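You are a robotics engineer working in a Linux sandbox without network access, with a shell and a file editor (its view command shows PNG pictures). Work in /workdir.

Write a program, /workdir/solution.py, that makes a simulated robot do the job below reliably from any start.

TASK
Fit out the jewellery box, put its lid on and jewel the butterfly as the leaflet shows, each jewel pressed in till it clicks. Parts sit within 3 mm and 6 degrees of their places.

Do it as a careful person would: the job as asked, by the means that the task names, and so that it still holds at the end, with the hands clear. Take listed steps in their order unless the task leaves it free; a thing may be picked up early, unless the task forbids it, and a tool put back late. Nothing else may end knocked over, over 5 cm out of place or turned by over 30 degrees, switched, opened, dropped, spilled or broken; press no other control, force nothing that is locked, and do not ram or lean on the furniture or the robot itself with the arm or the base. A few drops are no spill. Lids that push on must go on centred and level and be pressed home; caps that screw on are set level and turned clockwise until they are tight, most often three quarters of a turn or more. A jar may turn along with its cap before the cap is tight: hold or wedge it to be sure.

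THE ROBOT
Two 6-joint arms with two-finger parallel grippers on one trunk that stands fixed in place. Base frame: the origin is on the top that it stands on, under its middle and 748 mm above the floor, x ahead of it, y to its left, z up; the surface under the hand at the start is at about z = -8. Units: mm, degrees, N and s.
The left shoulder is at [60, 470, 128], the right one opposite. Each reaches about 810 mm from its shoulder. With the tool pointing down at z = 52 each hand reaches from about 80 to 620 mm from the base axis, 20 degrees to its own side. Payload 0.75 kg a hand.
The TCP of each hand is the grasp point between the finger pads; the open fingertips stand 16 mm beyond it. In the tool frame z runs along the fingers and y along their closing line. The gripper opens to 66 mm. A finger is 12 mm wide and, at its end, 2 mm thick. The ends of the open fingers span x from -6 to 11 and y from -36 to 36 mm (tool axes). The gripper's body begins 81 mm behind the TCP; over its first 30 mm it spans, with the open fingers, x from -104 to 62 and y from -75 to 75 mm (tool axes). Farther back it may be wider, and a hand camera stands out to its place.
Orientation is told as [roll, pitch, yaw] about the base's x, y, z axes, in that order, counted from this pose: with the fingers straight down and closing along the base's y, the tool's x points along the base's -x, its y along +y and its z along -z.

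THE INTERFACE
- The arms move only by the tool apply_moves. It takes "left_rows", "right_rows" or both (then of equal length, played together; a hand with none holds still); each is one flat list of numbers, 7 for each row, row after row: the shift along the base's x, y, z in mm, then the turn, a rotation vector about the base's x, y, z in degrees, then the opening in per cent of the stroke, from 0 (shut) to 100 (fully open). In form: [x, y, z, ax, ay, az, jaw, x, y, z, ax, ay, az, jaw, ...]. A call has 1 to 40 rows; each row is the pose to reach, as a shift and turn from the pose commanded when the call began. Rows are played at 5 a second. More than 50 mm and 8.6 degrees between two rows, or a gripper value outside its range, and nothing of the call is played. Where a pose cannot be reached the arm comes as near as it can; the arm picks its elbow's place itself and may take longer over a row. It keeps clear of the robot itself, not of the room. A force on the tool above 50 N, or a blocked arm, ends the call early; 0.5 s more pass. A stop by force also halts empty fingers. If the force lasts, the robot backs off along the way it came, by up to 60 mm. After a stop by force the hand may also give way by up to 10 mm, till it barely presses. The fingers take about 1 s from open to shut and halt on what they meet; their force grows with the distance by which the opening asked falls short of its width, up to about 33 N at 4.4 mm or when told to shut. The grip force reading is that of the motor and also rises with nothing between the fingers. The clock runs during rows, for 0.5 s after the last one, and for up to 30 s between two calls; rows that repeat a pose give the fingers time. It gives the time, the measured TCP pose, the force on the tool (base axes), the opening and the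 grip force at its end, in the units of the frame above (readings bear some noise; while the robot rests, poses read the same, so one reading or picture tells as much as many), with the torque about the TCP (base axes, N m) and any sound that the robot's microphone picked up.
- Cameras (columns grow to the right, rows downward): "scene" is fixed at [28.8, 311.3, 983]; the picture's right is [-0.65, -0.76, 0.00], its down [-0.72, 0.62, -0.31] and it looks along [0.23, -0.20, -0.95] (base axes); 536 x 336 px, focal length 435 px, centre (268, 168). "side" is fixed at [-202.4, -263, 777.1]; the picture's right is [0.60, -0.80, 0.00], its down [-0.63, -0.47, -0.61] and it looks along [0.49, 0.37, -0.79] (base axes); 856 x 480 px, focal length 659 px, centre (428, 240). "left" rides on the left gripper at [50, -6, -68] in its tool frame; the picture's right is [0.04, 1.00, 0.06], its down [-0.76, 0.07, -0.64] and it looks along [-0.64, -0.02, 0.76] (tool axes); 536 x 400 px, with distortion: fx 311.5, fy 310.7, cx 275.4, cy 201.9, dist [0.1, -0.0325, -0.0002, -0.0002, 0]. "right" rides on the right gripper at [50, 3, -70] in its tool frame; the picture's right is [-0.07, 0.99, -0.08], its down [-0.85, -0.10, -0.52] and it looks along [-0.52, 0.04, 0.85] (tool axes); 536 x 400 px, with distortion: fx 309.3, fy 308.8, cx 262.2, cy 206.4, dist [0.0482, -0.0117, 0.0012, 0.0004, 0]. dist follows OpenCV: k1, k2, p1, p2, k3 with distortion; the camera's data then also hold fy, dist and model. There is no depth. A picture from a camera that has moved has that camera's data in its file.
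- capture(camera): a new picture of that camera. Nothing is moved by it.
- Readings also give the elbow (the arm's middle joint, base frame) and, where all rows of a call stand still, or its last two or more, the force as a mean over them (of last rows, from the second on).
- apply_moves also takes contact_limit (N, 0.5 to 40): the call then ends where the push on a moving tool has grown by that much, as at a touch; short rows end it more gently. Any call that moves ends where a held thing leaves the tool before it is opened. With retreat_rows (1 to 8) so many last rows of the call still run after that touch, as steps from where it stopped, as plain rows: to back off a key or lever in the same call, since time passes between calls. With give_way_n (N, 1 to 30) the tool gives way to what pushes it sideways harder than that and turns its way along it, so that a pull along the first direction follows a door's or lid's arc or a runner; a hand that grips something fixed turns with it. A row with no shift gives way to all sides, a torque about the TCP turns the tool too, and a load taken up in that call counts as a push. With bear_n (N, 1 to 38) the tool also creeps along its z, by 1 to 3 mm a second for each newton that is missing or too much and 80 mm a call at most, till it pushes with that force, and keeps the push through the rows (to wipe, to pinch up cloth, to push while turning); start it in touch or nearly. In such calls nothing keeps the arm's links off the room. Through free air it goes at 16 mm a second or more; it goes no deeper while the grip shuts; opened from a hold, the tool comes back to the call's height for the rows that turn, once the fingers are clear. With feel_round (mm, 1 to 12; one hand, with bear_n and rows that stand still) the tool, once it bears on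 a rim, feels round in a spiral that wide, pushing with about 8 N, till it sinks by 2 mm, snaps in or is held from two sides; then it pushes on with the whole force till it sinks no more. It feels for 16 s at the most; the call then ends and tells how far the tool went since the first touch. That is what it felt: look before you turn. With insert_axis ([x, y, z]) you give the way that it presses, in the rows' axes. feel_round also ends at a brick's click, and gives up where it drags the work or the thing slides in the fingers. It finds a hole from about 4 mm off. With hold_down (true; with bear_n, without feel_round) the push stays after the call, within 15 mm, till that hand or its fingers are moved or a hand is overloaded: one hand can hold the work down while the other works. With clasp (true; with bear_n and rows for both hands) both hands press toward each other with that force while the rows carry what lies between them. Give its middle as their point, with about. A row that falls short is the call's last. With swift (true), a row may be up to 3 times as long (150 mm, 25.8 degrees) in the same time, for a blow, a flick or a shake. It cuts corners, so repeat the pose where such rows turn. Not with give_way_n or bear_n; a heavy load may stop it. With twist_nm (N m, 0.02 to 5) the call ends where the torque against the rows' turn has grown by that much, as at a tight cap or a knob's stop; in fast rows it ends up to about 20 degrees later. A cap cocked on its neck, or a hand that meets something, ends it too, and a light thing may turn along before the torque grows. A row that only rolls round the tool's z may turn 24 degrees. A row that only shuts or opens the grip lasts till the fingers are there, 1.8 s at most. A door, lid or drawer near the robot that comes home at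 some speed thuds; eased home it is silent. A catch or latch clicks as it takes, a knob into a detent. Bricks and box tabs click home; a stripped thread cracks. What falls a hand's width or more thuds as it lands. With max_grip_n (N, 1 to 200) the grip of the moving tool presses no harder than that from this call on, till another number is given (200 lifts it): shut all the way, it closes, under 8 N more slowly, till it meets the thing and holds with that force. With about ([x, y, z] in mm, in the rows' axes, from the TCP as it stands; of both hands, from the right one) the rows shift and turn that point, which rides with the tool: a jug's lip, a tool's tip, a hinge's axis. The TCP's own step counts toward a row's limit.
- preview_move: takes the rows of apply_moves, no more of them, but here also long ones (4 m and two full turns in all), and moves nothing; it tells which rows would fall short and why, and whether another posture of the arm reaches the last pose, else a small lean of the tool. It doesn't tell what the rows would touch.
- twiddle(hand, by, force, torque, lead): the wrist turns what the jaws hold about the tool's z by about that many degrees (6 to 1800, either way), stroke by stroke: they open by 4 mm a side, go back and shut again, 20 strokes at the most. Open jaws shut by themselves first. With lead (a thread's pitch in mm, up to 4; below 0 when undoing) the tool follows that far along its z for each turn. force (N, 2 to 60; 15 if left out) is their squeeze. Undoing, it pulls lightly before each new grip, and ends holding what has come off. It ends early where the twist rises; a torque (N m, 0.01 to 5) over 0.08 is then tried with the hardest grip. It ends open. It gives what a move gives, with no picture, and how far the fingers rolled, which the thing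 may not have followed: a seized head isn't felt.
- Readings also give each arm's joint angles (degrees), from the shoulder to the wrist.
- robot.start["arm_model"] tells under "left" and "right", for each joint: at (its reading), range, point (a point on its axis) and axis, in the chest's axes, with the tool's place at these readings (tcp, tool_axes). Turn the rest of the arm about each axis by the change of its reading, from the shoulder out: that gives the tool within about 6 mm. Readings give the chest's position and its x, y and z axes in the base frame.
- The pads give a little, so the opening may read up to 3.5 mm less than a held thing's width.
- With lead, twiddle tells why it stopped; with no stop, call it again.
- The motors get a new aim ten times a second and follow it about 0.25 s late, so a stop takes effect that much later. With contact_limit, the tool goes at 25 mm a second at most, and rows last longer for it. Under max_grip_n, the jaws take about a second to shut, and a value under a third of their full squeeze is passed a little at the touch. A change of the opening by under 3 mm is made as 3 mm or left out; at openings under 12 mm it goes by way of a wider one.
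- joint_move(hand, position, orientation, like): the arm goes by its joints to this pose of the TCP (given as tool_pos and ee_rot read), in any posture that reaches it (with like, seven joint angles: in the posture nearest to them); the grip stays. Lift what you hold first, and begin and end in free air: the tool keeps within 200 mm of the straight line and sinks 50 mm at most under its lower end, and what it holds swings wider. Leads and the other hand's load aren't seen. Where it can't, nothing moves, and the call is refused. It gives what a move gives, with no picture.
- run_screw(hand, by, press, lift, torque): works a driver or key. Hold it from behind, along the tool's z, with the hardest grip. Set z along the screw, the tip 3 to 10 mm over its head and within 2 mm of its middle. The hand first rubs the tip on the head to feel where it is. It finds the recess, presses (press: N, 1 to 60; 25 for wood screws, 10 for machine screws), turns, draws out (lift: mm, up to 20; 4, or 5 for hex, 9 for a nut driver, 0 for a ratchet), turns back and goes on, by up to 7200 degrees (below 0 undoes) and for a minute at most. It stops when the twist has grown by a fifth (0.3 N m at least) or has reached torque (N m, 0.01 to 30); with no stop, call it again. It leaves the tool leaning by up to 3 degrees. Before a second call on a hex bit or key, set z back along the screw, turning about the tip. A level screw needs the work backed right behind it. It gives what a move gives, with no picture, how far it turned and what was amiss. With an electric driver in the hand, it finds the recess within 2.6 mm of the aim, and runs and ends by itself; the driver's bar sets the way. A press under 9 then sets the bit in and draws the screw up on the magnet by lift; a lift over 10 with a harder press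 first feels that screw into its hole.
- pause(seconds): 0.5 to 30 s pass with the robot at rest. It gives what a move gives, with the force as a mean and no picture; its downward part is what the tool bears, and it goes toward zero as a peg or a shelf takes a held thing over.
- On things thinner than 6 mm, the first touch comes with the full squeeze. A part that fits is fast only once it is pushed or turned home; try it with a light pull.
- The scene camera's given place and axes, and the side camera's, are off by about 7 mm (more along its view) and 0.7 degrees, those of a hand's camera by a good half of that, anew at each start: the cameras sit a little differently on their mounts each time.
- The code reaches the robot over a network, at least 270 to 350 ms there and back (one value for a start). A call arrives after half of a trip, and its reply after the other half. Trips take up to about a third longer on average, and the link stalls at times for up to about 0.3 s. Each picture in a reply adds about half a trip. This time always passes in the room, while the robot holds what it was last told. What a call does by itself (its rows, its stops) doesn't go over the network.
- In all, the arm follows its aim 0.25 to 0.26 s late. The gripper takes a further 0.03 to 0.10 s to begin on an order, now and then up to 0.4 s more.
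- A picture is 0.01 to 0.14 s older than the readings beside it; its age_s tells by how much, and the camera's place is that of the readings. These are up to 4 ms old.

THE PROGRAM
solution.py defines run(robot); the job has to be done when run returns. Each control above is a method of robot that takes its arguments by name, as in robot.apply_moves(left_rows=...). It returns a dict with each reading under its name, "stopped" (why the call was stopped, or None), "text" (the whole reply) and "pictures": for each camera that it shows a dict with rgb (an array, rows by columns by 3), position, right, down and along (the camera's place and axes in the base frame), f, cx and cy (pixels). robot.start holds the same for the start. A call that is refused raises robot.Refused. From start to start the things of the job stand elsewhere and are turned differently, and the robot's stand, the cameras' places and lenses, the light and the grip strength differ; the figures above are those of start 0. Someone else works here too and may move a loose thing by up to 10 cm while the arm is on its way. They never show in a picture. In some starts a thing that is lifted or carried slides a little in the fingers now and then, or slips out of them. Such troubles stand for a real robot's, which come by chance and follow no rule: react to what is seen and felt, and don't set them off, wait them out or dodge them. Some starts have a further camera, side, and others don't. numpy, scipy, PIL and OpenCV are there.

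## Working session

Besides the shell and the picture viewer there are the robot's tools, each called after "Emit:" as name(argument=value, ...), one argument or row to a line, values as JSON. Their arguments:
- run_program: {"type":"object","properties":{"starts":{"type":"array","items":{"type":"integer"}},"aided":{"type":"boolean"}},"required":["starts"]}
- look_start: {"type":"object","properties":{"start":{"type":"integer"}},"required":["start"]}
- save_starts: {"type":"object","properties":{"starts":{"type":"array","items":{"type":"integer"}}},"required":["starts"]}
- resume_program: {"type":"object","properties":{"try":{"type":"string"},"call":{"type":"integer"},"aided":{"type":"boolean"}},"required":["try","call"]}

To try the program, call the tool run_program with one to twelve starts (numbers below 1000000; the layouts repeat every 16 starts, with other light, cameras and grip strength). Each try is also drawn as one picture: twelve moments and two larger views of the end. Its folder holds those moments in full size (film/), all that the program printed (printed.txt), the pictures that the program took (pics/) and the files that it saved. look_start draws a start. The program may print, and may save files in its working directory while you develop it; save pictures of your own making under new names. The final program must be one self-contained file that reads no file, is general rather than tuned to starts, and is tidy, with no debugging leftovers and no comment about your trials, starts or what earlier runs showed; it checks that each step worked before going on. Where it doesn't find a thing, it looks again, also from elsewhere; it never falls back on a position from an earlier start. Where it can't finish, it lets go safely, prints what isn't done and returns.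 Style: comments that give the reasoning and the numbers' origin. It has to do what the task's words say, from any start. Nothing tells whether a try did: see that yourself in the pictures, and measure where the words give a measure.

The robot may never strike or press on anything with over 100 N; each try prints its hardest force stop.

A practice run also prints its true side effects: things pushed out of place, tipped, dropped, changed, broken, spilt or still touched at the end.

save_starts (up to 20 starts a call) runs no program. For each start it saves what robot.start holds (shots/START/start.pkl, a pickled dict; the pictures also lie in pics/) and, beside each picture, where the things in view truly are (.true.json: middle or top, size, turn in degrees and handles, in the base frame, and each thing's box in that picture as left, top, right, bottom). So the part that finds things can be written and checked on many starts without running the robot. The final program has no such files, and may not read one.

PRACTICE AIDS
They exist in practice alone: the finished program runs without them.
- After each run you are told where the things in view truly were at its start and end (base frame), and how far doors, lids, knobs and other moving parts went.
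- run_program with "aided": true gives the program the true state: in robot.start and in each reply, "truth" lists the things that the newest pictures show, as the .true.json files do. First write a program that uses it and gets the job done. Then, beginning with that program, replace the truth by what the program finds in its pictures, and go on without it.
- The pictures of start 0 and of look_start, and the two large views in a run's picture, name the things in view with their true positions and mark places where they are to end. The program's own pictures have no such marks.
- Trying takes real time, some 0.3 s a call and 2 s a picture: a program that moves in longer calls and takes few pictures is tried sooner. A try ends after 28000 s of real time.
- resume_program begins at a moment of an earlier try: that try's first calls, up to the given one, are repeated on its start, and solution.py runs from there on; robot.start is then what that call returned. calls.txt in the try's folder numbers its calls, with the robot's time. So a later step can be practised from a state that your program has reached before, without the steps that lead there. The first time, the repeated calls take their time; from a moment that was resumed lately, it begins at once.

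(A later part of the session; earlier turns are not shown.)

View /workdir/v/sides0.png

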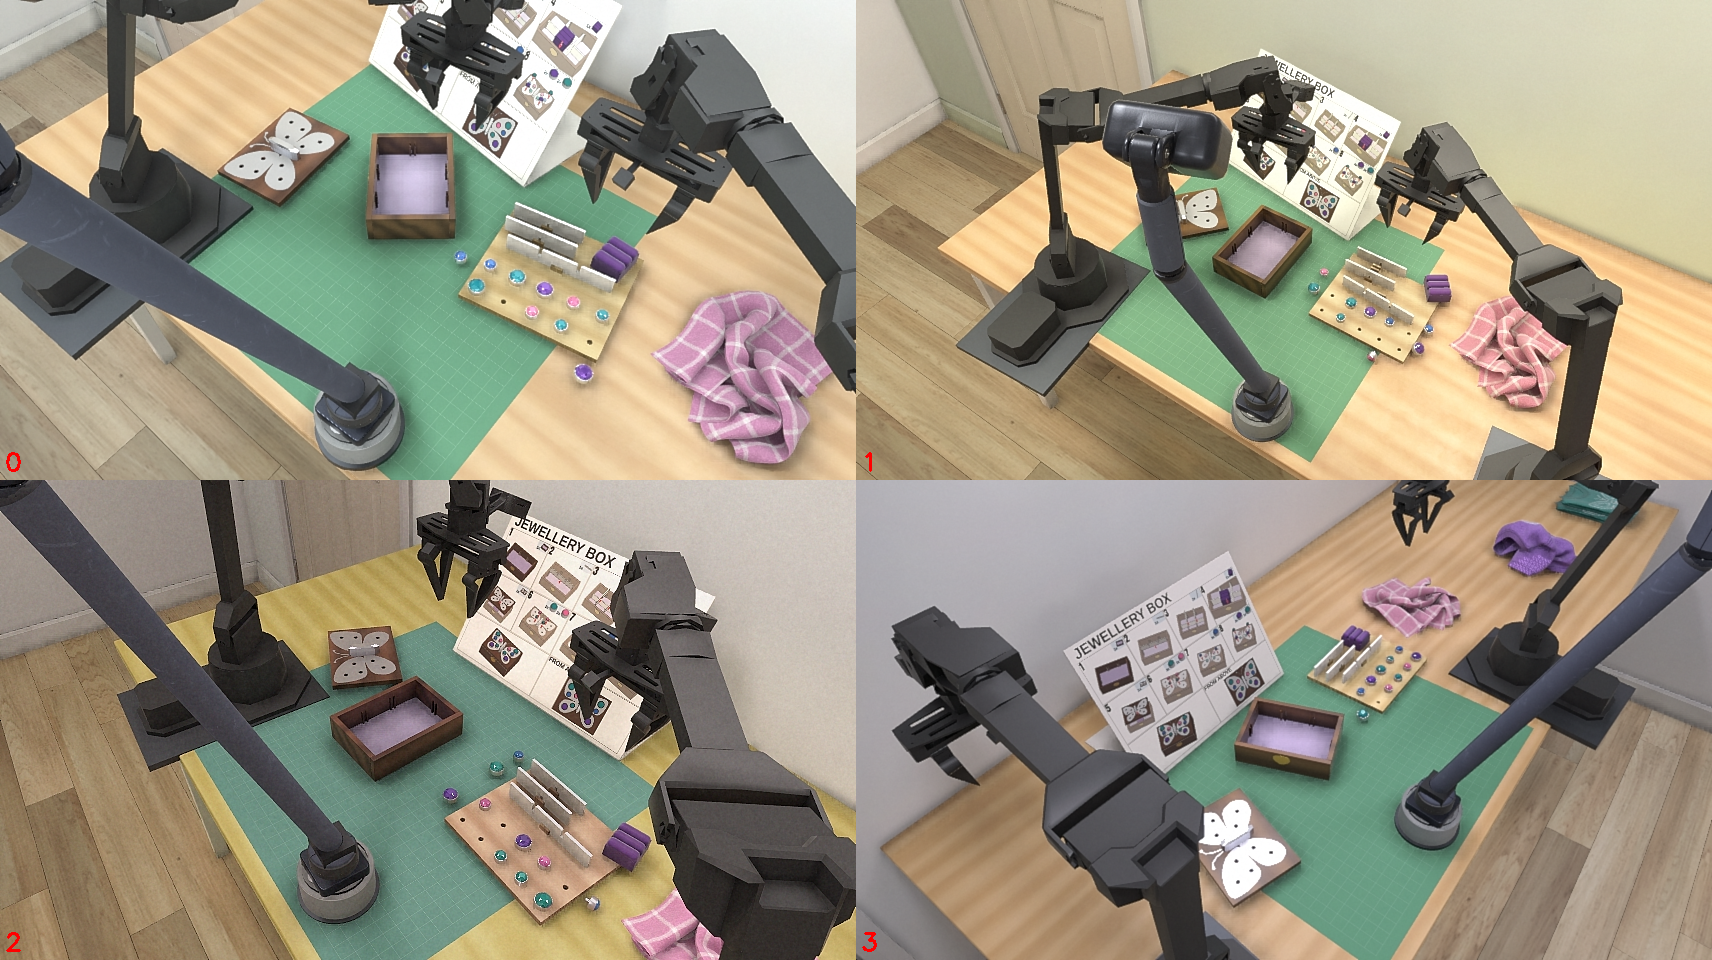

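View /workdir/v/sides1.png

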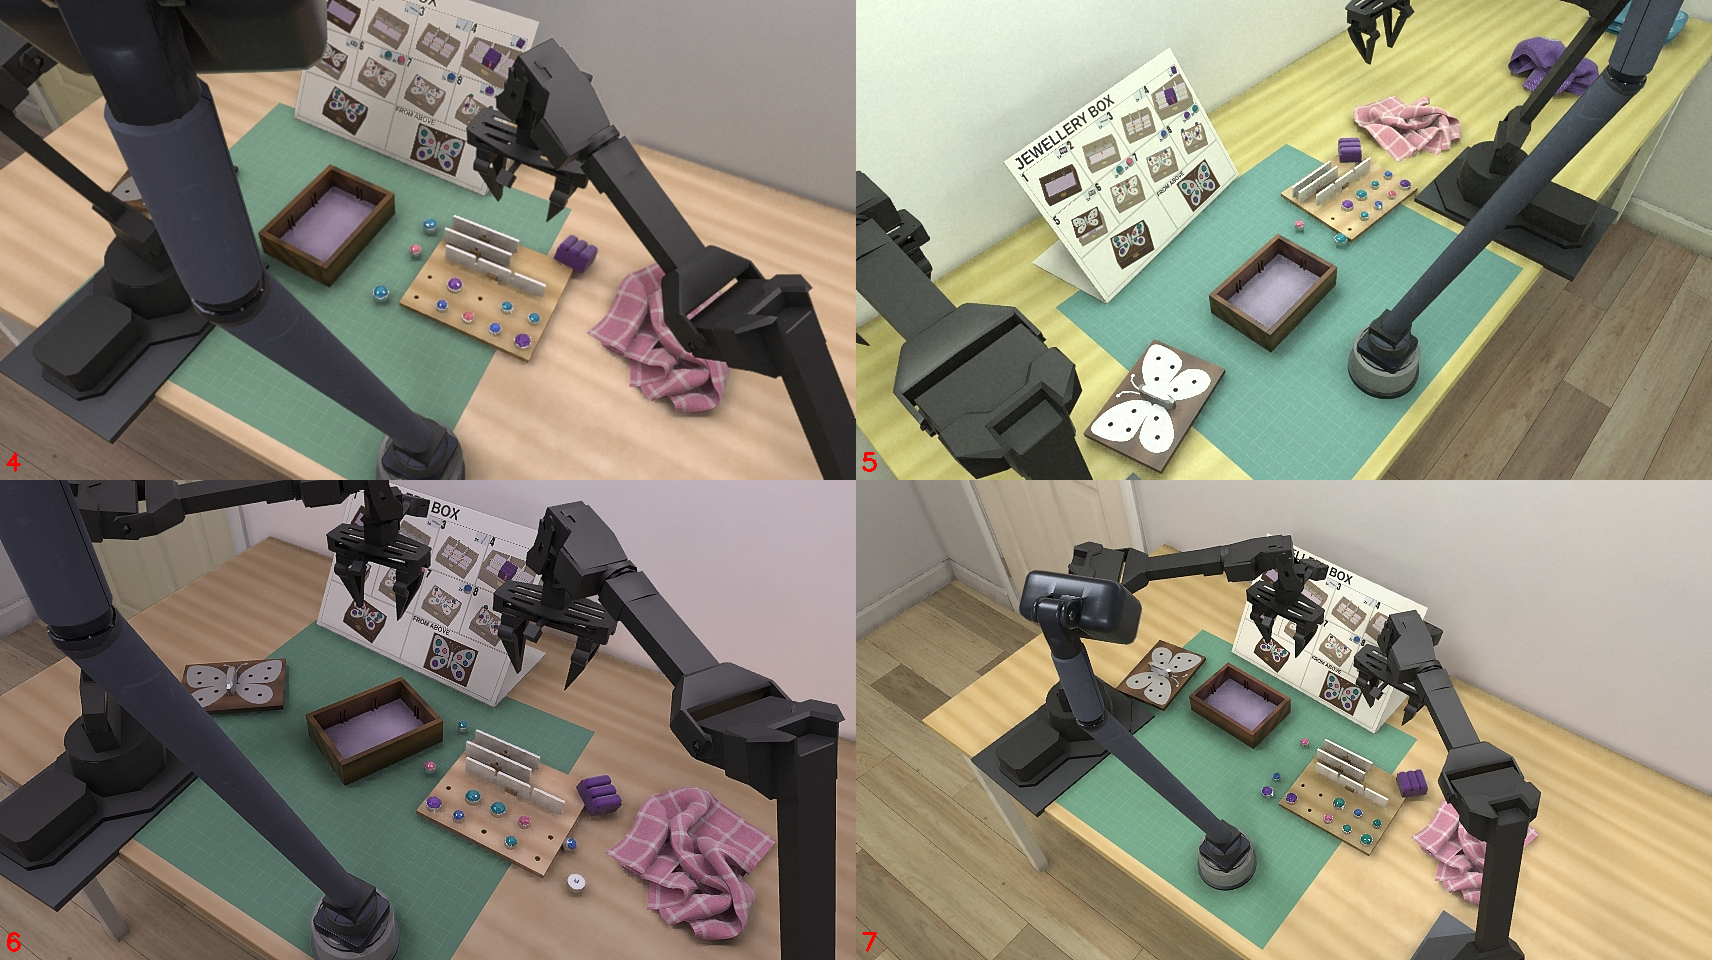

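```bash
cd /workdir && cat > base0.py <<'E'
import numpy as np, cv2, pickle, time
from scipy.spatial.transform import Rotation as Rot
R0=np.diag([-1.,1,-1])
def rpy(r): return Rot.from_euler('xyz',r,degrees=True).as_matrix()@R0
def unit(v): v=np.asarray(v,float); return v/np.linalg.norm(v)
class Bot:
    def __init__(s,robot):
        s.r=robot; s.last=robot.start; s.jaw={'left':100,'right':100}; s.log=[]
    def pose(s,h): return np.array(s.last[h+'_tool_pos']),rpy(s.last[h+'_ee_rot'])
    def upd(s,r):
        s.last={**s.last,**r}; return r
    def rel(s,h,d,rv=(0,0,0),jaw=None,step=40,rstep=8,hold=0,**kw):
        d=np.array(d,float); rv=np.array(rv,float)
        if jaw is not None: s.jaw[h]=jaw
        n=int(max(1,np.ceil(np.linalg.norm(d)/step),np.ceil(np.linalg.norm(rv)/rstep)))
        rows=[]
        for i in list(range(1,n+1))+[n]*hold: rows+=list(d*i/n)+list(rv*i/n)+[s.jaw[h]]
        return s.upd(s.r.apply_moves(**{h+'_rows':[float(x) for x in rows]},**kw))
    def go(s,h,p,R,**kw):
        p0,Rc=s.pose(h)
        return s.rel(h,np.array(p)-p0,Rot.from_matrix(R@Rc.T).as_rotvec(degrees=True),**kw)
    def cap(s,c,tag=''):
        r=s.upd(s.r.capture(camera=c)); s.log.append((tag,c,r)); return r
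    def save(s): pickle.dump(s.log,open('log.pkl','wb'))
E
cat base0.py > solution.py; cat >> solution.py <<'E'
def run(robot):
    b=Bot(robot)
    print([a for a in dir(robot) if not a.startswith('_')])
    P=robot.start['pictures']['side']
    def hit(u,v,z):
        d=P['along']+P['right']*(u-P['cx'])/P['f']+P['down']*(v-P['cy'])/P['f']
        return P['position']+d*(z-P['position'][2])/d[2]
    A=hit(370,65,-8);B=hit(527,185,-8)
    print(A,B)
    ex=unit(B-A); fw=np.cross([0,0,1],ex); yaw=np.degrees(np.arctan2(fw[1],fw[0])); print(yaw)
    r=b.go('right',[300,-300,250],rpy([0,0,0])); print(r['text'],r['pictures'].keys())
    t=time.time()
    for (u,back,z,pitch) in [(0.5,30,230,-15),(0.8,-20,220,-20),(0.5,-20,220,-20),(0.2,-20,220,-20),(0.2,10,140,-15),(0.5,10,140,-15),(0.8,10,140,-15),(0.75,20,90,-10),(0.25,20,90,-10)]:
        p=A+(B-A)*u-fw*back; p[2]=z
        r=b.go('left',p,rpy([0,pitch,yaw]),hold=1)
        print(p,r['left_tool_pos'],r['left_ee_rot'],r['stopped'],r['left_wrist_force'],r['time_s'],time.time()-t)
        r=b.cap('left')
    print(r['text'],r.keys())
    for p,yaw in [((338,182,150),-53),((338,182,90),-53),((338,182,90),37),((338,182,150),0),((277,400,120),4),((277,400,70),4),((277,400,70),-86),((277,400,150),-86),((300,0,150),-80),((300,0,70),-80),((320,-30,70),0)]:
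        r=b.go('left',p,rpy([0,0,yaw]),hold=1)
        print(p,r['left_tool_pos'],r['left_ee_rot'],r['stopped'],r['left_wrist_force'],r['time_s'],time.time()-t)
        b.cap('left')
    b.save()
E
```

```text
(no output)
```

Emit:
run_program(
  starts=[0],
  aided=true,
)

```text
start 0: the program ran to its end; ended at 57 s after 41 calls; force stops 0; side effects: none; picture: runs/003_start0/film.png
truly, at the start (base frame, mm): walnut jewellery box middle [338.0, 182.0, 17.0], turned -143.0 degrees; butterfly lid middle [277.0, 400.0, 10.0], turned 4.0 degrees; long divider middle [343.0, -77.0, 17.0], turned 97.0 degrees; short divider middle [368.0, -31.0, 17.0], turned 97.0 degrees; short divider middle [398.0, -28.0, 17.0], turned 97.0 degrees; purple ring pad middle [397.0, -137.0, 18.0], turned -96.0 degrees; large teal jewel middle [246.0, -4.0, 7.0], turned 81.0 degrees; large teal jewel middle [293.0, -40.0, 7.0], turned 119.0 degrees; small pink jewel middle [302.0, -124.0, 7.0], turned -120.0 degrees; small pink jewel middle [256.0, -87.0, 7.0], turned -37.0 degrees; small blue jewel middle [277.0, 46.0, 1.0], turned -121.0 degrees; small blue jewel middle [288.0, 1.0, 7.0], turned -81.0 degrees; large purple jewel middle [221.0, -186.0, 2.0], turned 109.0 degrees; large purple jewel middle [298.0, -82.0, 7.0], turned -164.0 degrees; small teal jewel middle [261.0, -129.0, 7.0], turned -123.0 degrees; small teal jewel middle [307.0, -166.0, 7.0], turned -96.0 degrees
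truly, at the end (base frame, mm): walnut jewellery box middle [281.0, 168.0, 17.0], turned -145.0 degrees; butterfly lid middle [277.0, 400.0, 10.0], turned 4.0 degrees; long divider middle [343.0, -77.0, 17.0], turned 97.0 degrees; short divider middle [368.0, -31.0, 17.0], turned 97.0 degrees; short divider middle [398.0, -28.0, 17.0], turned 97.0 degrees; purple ring pad middle [397.0, -137.0, 18.0], turned -96.0 degrees; large teal jewel middle [246.0, -4.0, 7.0], turned 81.0 degrees; large teal jewel middle [293.0, -40.0, 7.0], turned 119.0 degrees; small pink jewel middle [302.0, -124.0, 7.0], turned -120.0 degrees; small pink jewel middle [256.0, -87.0, 7.0], turned -37.0 degrees; small blue jewel middle [277.0, 46.0, 1.0], turned -121.0 degrees; small blue jewel middle [288.0, 1.0, 7.0], turned -81.0 degrees; large purple jewel middle [221.0, -186.0, 2.0], turned 109.0 degrees; large purple jewel middle [298.0, -82.0, 7.0], turned -164.0 degrees; small teal jewel middle [261.0, -129.0, 7.0], turned -123.0 degrees; small teal jewel middle [307.0, -166.0, 7.0], turned -96.0 degrees
rn about the tool's z of: [140.0, -210.0]
chest position: [0.1, -0.3, 128.2]
chest axes: [[1.0, 0.0, 0.0], [0.0, 1.0, 0.0], [0.0, 0.0, 1.0]] dict_keys([])
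[485.60432284 252.93812353 230.        ] [489.8, 252.8, 222.0] [-0.1, -13.6, -11.8] None [14.7, -7.8, 4.4] 3.8 1.5505614280700684
[509.11489903 121.93782234 220.        ] [505.3, 119.9, 226.3] [-0.1, -21.2, -12.5] None [-13.3, 12.7, -7.5] 6.3 3.5858590602874756
[534.53128628 242.63510219 220.        ] [534.8, 246.5, 212.8] [0.0, -19.0, -11.5] None [17.1, -8.6, 5.5] 8.8 5.580597162246704
[559.94767353 363.33238204 220.        ] [561.2, 363.4, 222.0] [-0.4, -19.8, -11.5] None [13.6, -1.8, 2.1] 11.0 7.484453916549683
[530.59149546 369.51419484 140.        ] [526.8, 368.5, 140.3] [-0.4, -15.5, -11.9] None [15.0, -3.1, 0.7] 13.3 9.510606050491333
[505.17510821 248.81691499 140.        ] [503.6, 247.6, 147.7] [0.3, -15.9, -12.5] None [-11.3, 6.1, -4.0] 15.8 11.666414499282837
[479.75872096 128.11963515 140.        ] [479.4, 130.5, 138.0] [0.2, -15.2, -11.9] None [-11.4, 10.1, -2.9] 18.2 13.827092170715332
[474.20939282 150.29645272  90.        ] [478.1, 151.3, 95.9] [0.3, -10.2, -11.6] None [1.8, -1.9, 5.5] 20.3 15.936050176620483
[516.57003823 351.4585858   90.        ] [516.6, 350.6, 79.8] [-0.4, -8.2, -11.6] None [15.1, -3.6, -0.5] 23.1 18.290578365325928
taken dict_keys(['stopped', 'text', 'taken', 'truth', 'pictures'])
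(338, 182, 150) [335.0, 182.1, 152.4] [-0.5, -0.2, -53.2] None [1.7, -1.6, -6.7] 26.3 20.900786638259888
(338, 182, 90) [340.8, 180.4, 102.0] [-0.1, -1.6, -53.1] None [-0.4, -0.7, 4.8] 28.4 22.53130340576172
(338, 182, 90) [338.5, 182.7, 87.2] [0.8, -0.7, 36.8] None [-0.8, 1.5, 2.7] 32.6 25.7801194190979
(338, 182, 150) [336.8, 183.6, 137.6] [1.2, 1.7, 0.1] None [1.3, -1.7, -6.1] 35.2 27.78863835334778
(277, 400, 120) [279.7, 396.3, 132.8] [-1.2, -0.6, 4.2] None [7.9, -3.5, 1.2] 38.1 30.27493643760681
(277, 400, 70) [273.5, 402.4, 72.0] [-0.5, -0.5, 4.3] None [0.4, -0.5, 6.0] 40.2 32.09008264541626
(277, 400, 70) [274.3, 399.9, 65.3] [-0.8, -0.2, -86.5] None [-6.2, 1.2, 0.3] 44.3 35.31557559967041
(277, 400, 150) [278.0, 399.0, 146.1] [-0.7, 0.2, -86.0] None [0.9, -0.9, -6.7] 46.6 37.21594548225403
(300, 0, 150) [301.3, 5.0, 151.4] [1.3, 0.3, -80.1] None [-8.4, 16.6, -5.2] 50.2 40.124887228012085
(300, 0, 70) [300.9, -4.7, 72.4] [0.1, -0.1, -79.9] None [0.4, -1.3, 5.0] 52.5 42.09367656707764
(320, -30, 70) [319.3, -28.3, 66.4] [1.2, 0.1, -0.2] None [-9.1, 16.6, -1.4] 56.1 45.07549738883972
```

```bash
cd /workdir && ls runs/003_start0 runs/003_start0/pics | head -40; head -30 runs/003_start0/printed.txt; head -5 runs/003_start0/calls.txt | cut -c1-300; cat > mont.py <<'E'
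import sys,cv2,numpy as np,glob,os
# usage: mont.py out cols scale rot files...
out,cols,scale,rot=sys.argv[1],int(sys.argv[2]),float(sys.argv[3]),int(sys.argv[4])
ims=[]
for f in sys.argv[5:]:
    im=cv2.imread(f)
    if rot: im=im[::-1,::-1].copy()
    if ims: im=cv2.resize(im,ims[0].shape[1::-1],interpolation=cv2.INTER_CUBIC if scale>=1 else cv2.INTER_AREA)
    else: im=cv2.resize(im,None,fx=scale,fy=scale,interpolation=cv2.INTER_CUBIC if scale>=1 else cv2.INTER_AREA)
    cv2.putText(im,os.path.basename(f)[:-4],(3,14),0,0.5,(0,0,255),1)
    ims.append(im)
while len(ims)%cols: ims.append(ims[0]*0)
cv2.imwrite(out,np.vstack([np.hstack(ims[i:i+cols]) for i in range(0,len(ims),cols)]))
E
F=($(ls runs/003_start0/pics/*left.png)); echo ${F[@]}; python3 mont.py v/a.png 3 1.2 1 ${F[@]:1:9}; python3 mont.py v/b.png 3 1.1 0 ${F[@]:10:12}
```

```text
runs/003_start0:
calls.txt
film
film.png
log.pkl
pics
printed.txt
solution.py

runs/003_start0/pics:
000_left.json
000_left.png
000_right.json
000_right.png
000_scene.json
000_scene.png
000_side.json
000_side.png
003_left.json
003_left.png
006_left.json
006_left.png
008_left.json
008_left.png
010_left.json
010_left.png
013_left.json
013_left.png
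015_left.json
015_left.png
018_left.json
018_left.png
020_left.json
020_left.png
022_left.json
022_left.png
025_left.json
025_left.png
027_left.json
027_left.png
['Refused', 'start']
[557.32114632 447.9184438   -8.        ] [472.59985549  45.59417765  -8.        ]
-11.891582462572957
time_s: 1.5
left_tool_pos: [336.8, 102.2, 215.9]
left_ee_rot: [0.5, 0.7, -0.3]
left_wrist_force: [-4.2, 4.6, -4.4]
left_ft_torque: [-0.25, -0.29, 0.05]
left_finger_gap: 66.0
left_grasp_force: 0.2
left_joint angles: [52.9, 21.4, 0.0, 62.8, 0.3, 96.6, 52.6]
left_elbow: [158.9, 337.8, 386.1]
right_tool_pos: [302.5, -297.6, 250.4]
right_ee_rot: [0.2, -0.1, 0.1]
right_wrist_force: [7.3, 6.0, 4.6]
right_ft_torque: [0.13, -0.33, -0.01]
right_finger_gap: 66.0
right_grasp_force: 0.2
right_joint angles: [35.4, -11.7, 0.0, 98.6, 0.1, 92.9, 35.3]
right_elbow: [58.0, -472.3, 434.0]
right joints allow a turn about the tool's z of: [140.0, -210.0]
chest position: [0.1, -0.3, 128.2]
chest axes: [[1.0, 0.0, 0.0], [0.0, 1.0, 0.0], [0.0, 0.0, 1.0]] dict_keys([])
[485.60432284 252.93812353 230.        ] [489.8, 252.8, 222.0] [-0.1, -13.6, -11.8] None [14.7, -7.8, 4.4] 3.8 1.5505614280700684
[509.11489903 121.93782234 220.        ] [505.3, 119.9, 226.3] [-0.1, -21.2, -12.5] None [-13.3, 12.7, -7.5] 6.3 3.5858590602874756
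[534.53128628 242.63510219 220.        ] [534.8, 246.5, 212.8] [0.0, -19.0, -11.5] None [17.1, -8.6, 5.5] 8.8 5.580597162246704
[559.94767353 363.33238204 220.        ] [561.2, 363.4, 222.0] [-0.4, -19.8, -11.5] None [13.6, -1.8, 2.1] 11.0 7.484453916549683
[530.59149546 369.51419484 140.        ] [526.8, 368.5, 140.3] [-0.4, -15.5, -11.9] None [15.0, -3.1, 0.7] 13.3 9.510606050491333
[505.17510821 248.81691499 140.        ] [503.6, 247.6, 147.7] [0.3, -15.9, -12.5] None [-11.3, 6.1, -4.0] 15.8 11.666414499282837
[479.75872096 128.11963515 140.        ] [479.4, 130.5, 138.0] [0.2, -15.2, -11.9] None [-11.4, 10.1, -2.9] 18.2 13.827092170715332
1 1.5 s apply_moves
2 3.8 s apply_moves
3 4.2 s capture
4 6.3 s apply_moves
5 6.7 s capture
runs/003_start0/pics/000_left.png runs/003_start0/pics/003_left.png runs/003_start0/pics/006_left.png runs/003_start0/pics/008_left.png runs/003_start0/pics/010_left.png runs/003_start0/pics/013_left.png runs/003_start0/pics/015_left.png runs/003_start0/pics/018_left.png runs/003_start0/pics/020_left.png runs/003_start0/pics/022_left.png runs/003_start0/pics/025_left.png runs/003_start0/pics/027_left.png runs/003_start0/pics/030_left.png runs/003_start0/pics/033_left.png runs/003_start0/pics/035_left.png runs/003_start0/pics/037_left.png runs/003_start0/pics/040_left.png runs/003_start0/pics/043_left.png runs/003_start0/pics/045_left.png runs/003_start0/pics/048_left.png runs/003_start0/pics/050_left.png
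```

View /workdir/v/a.png

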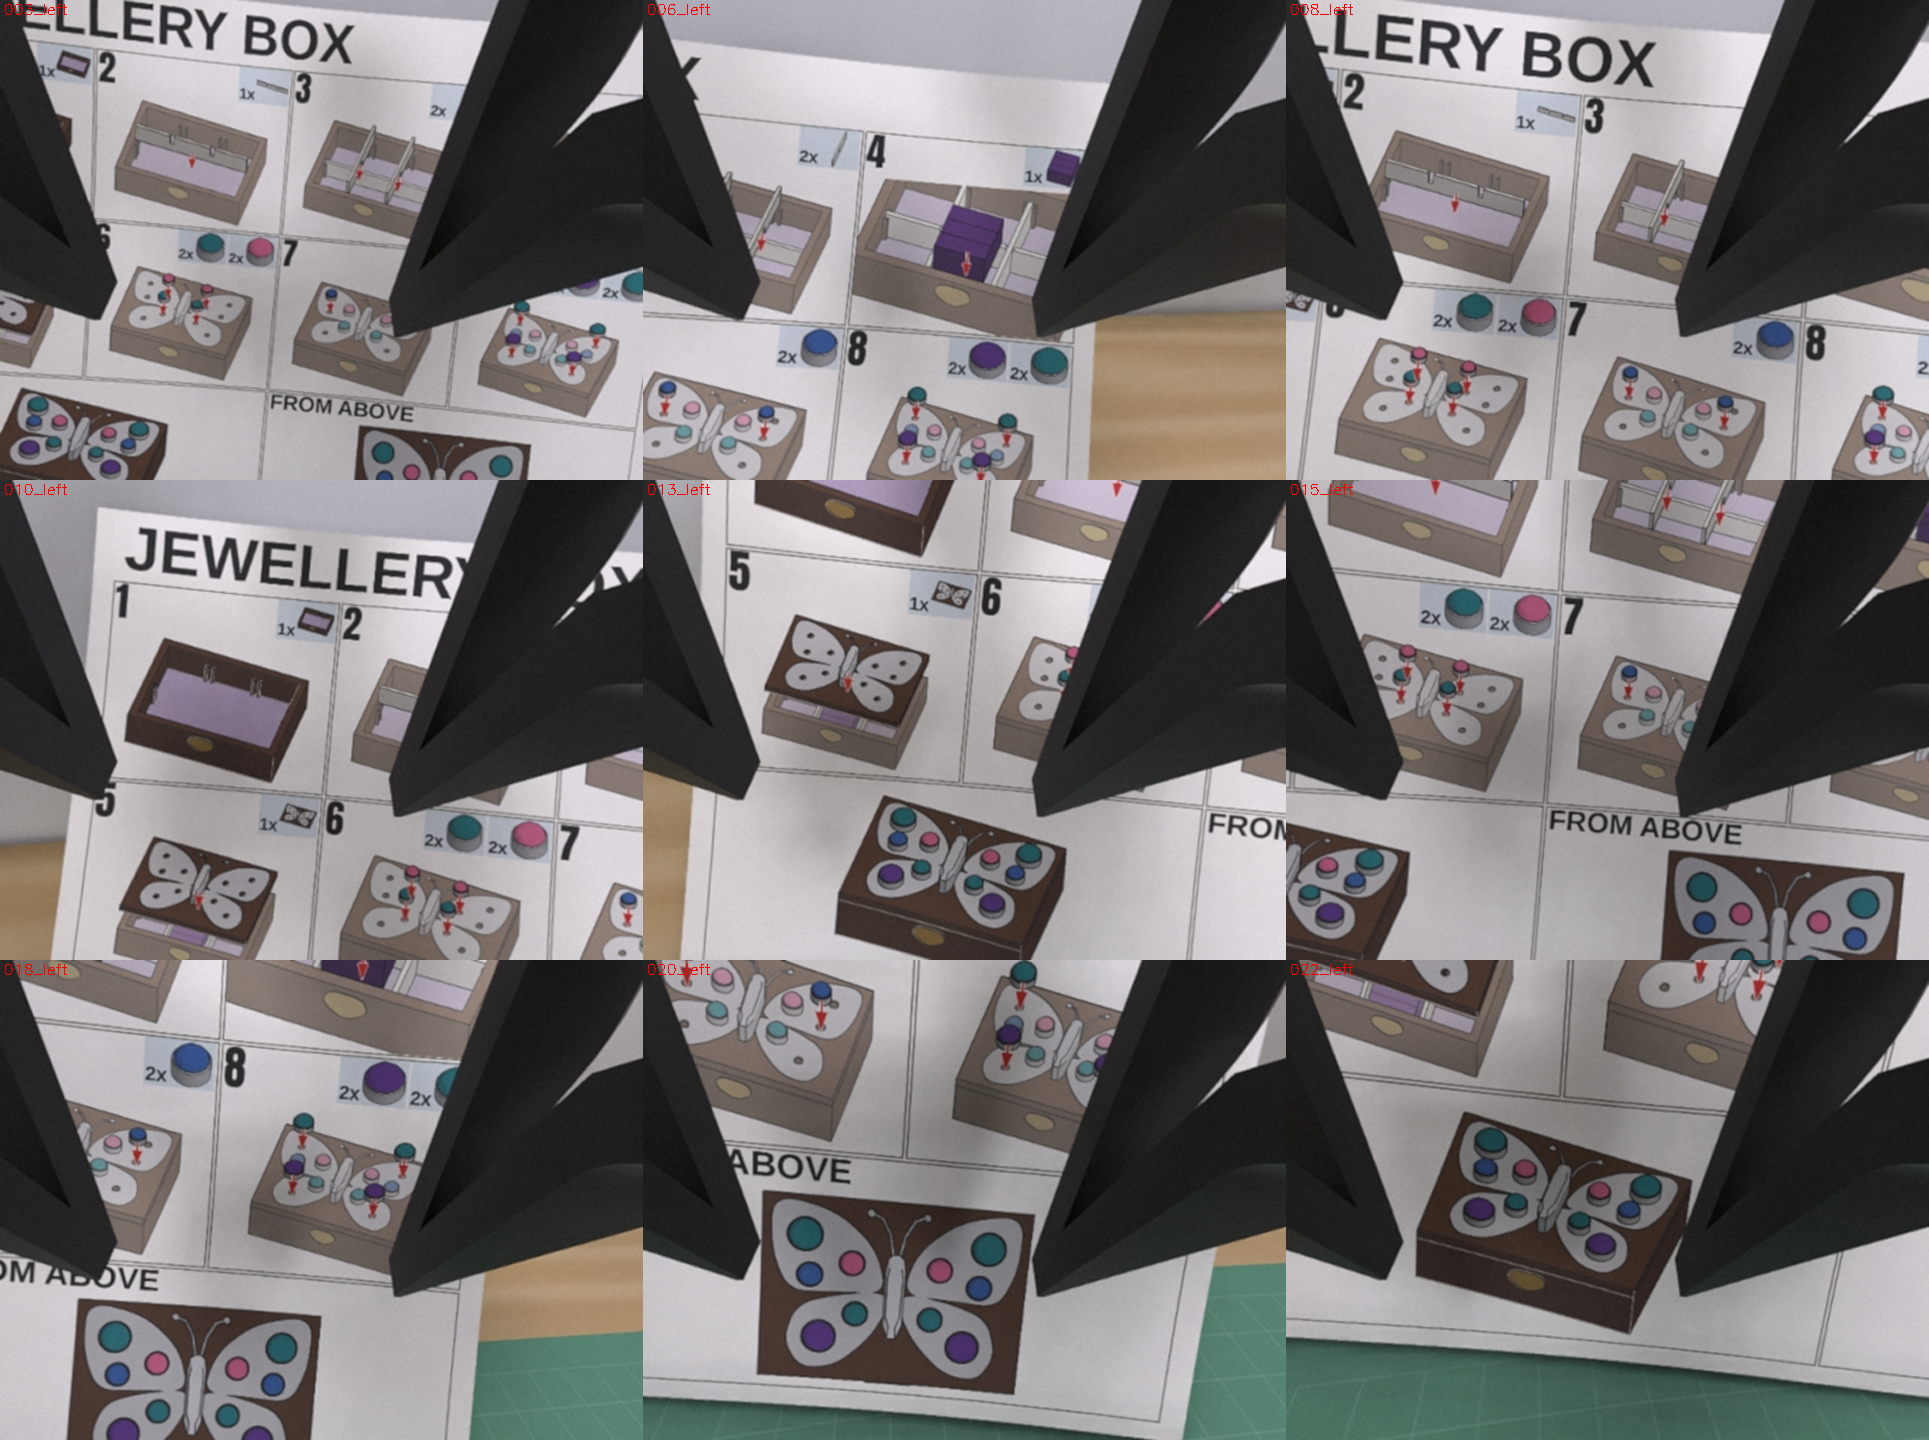

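View /workdir/v/b.png

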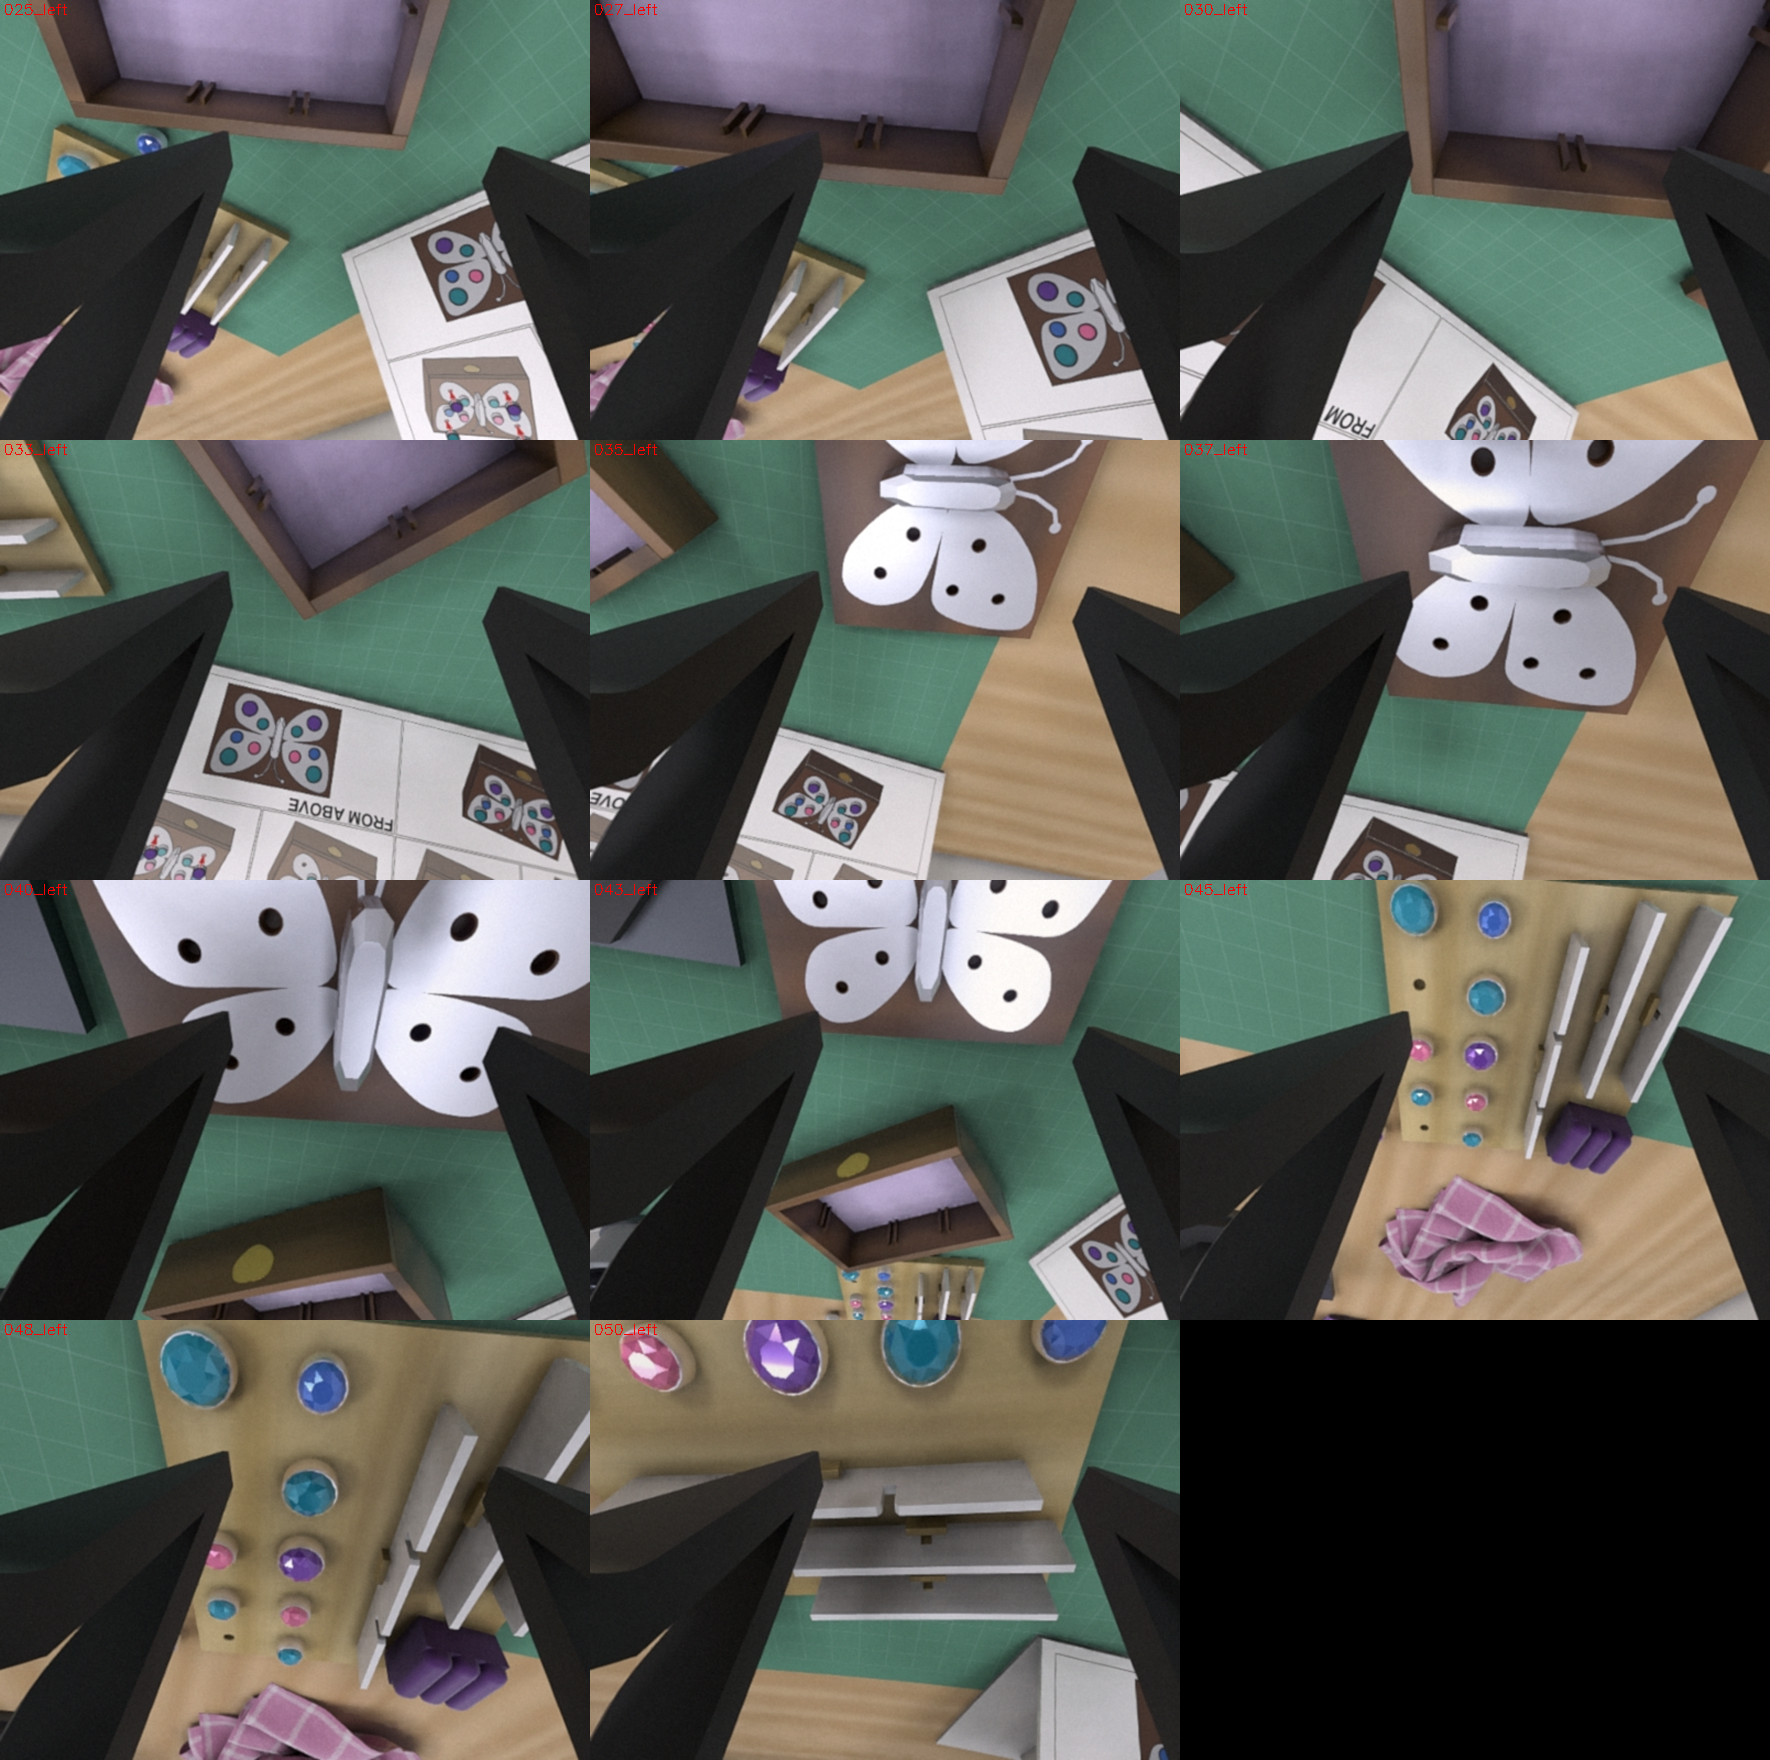

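```bash
cd /workdir && python3 mont.py v/a.png 4 0.9 1 $(for s in $(seq 0 15); do echo shots/$s/pics/000_left.png; done)
```

```text
(no output)
```

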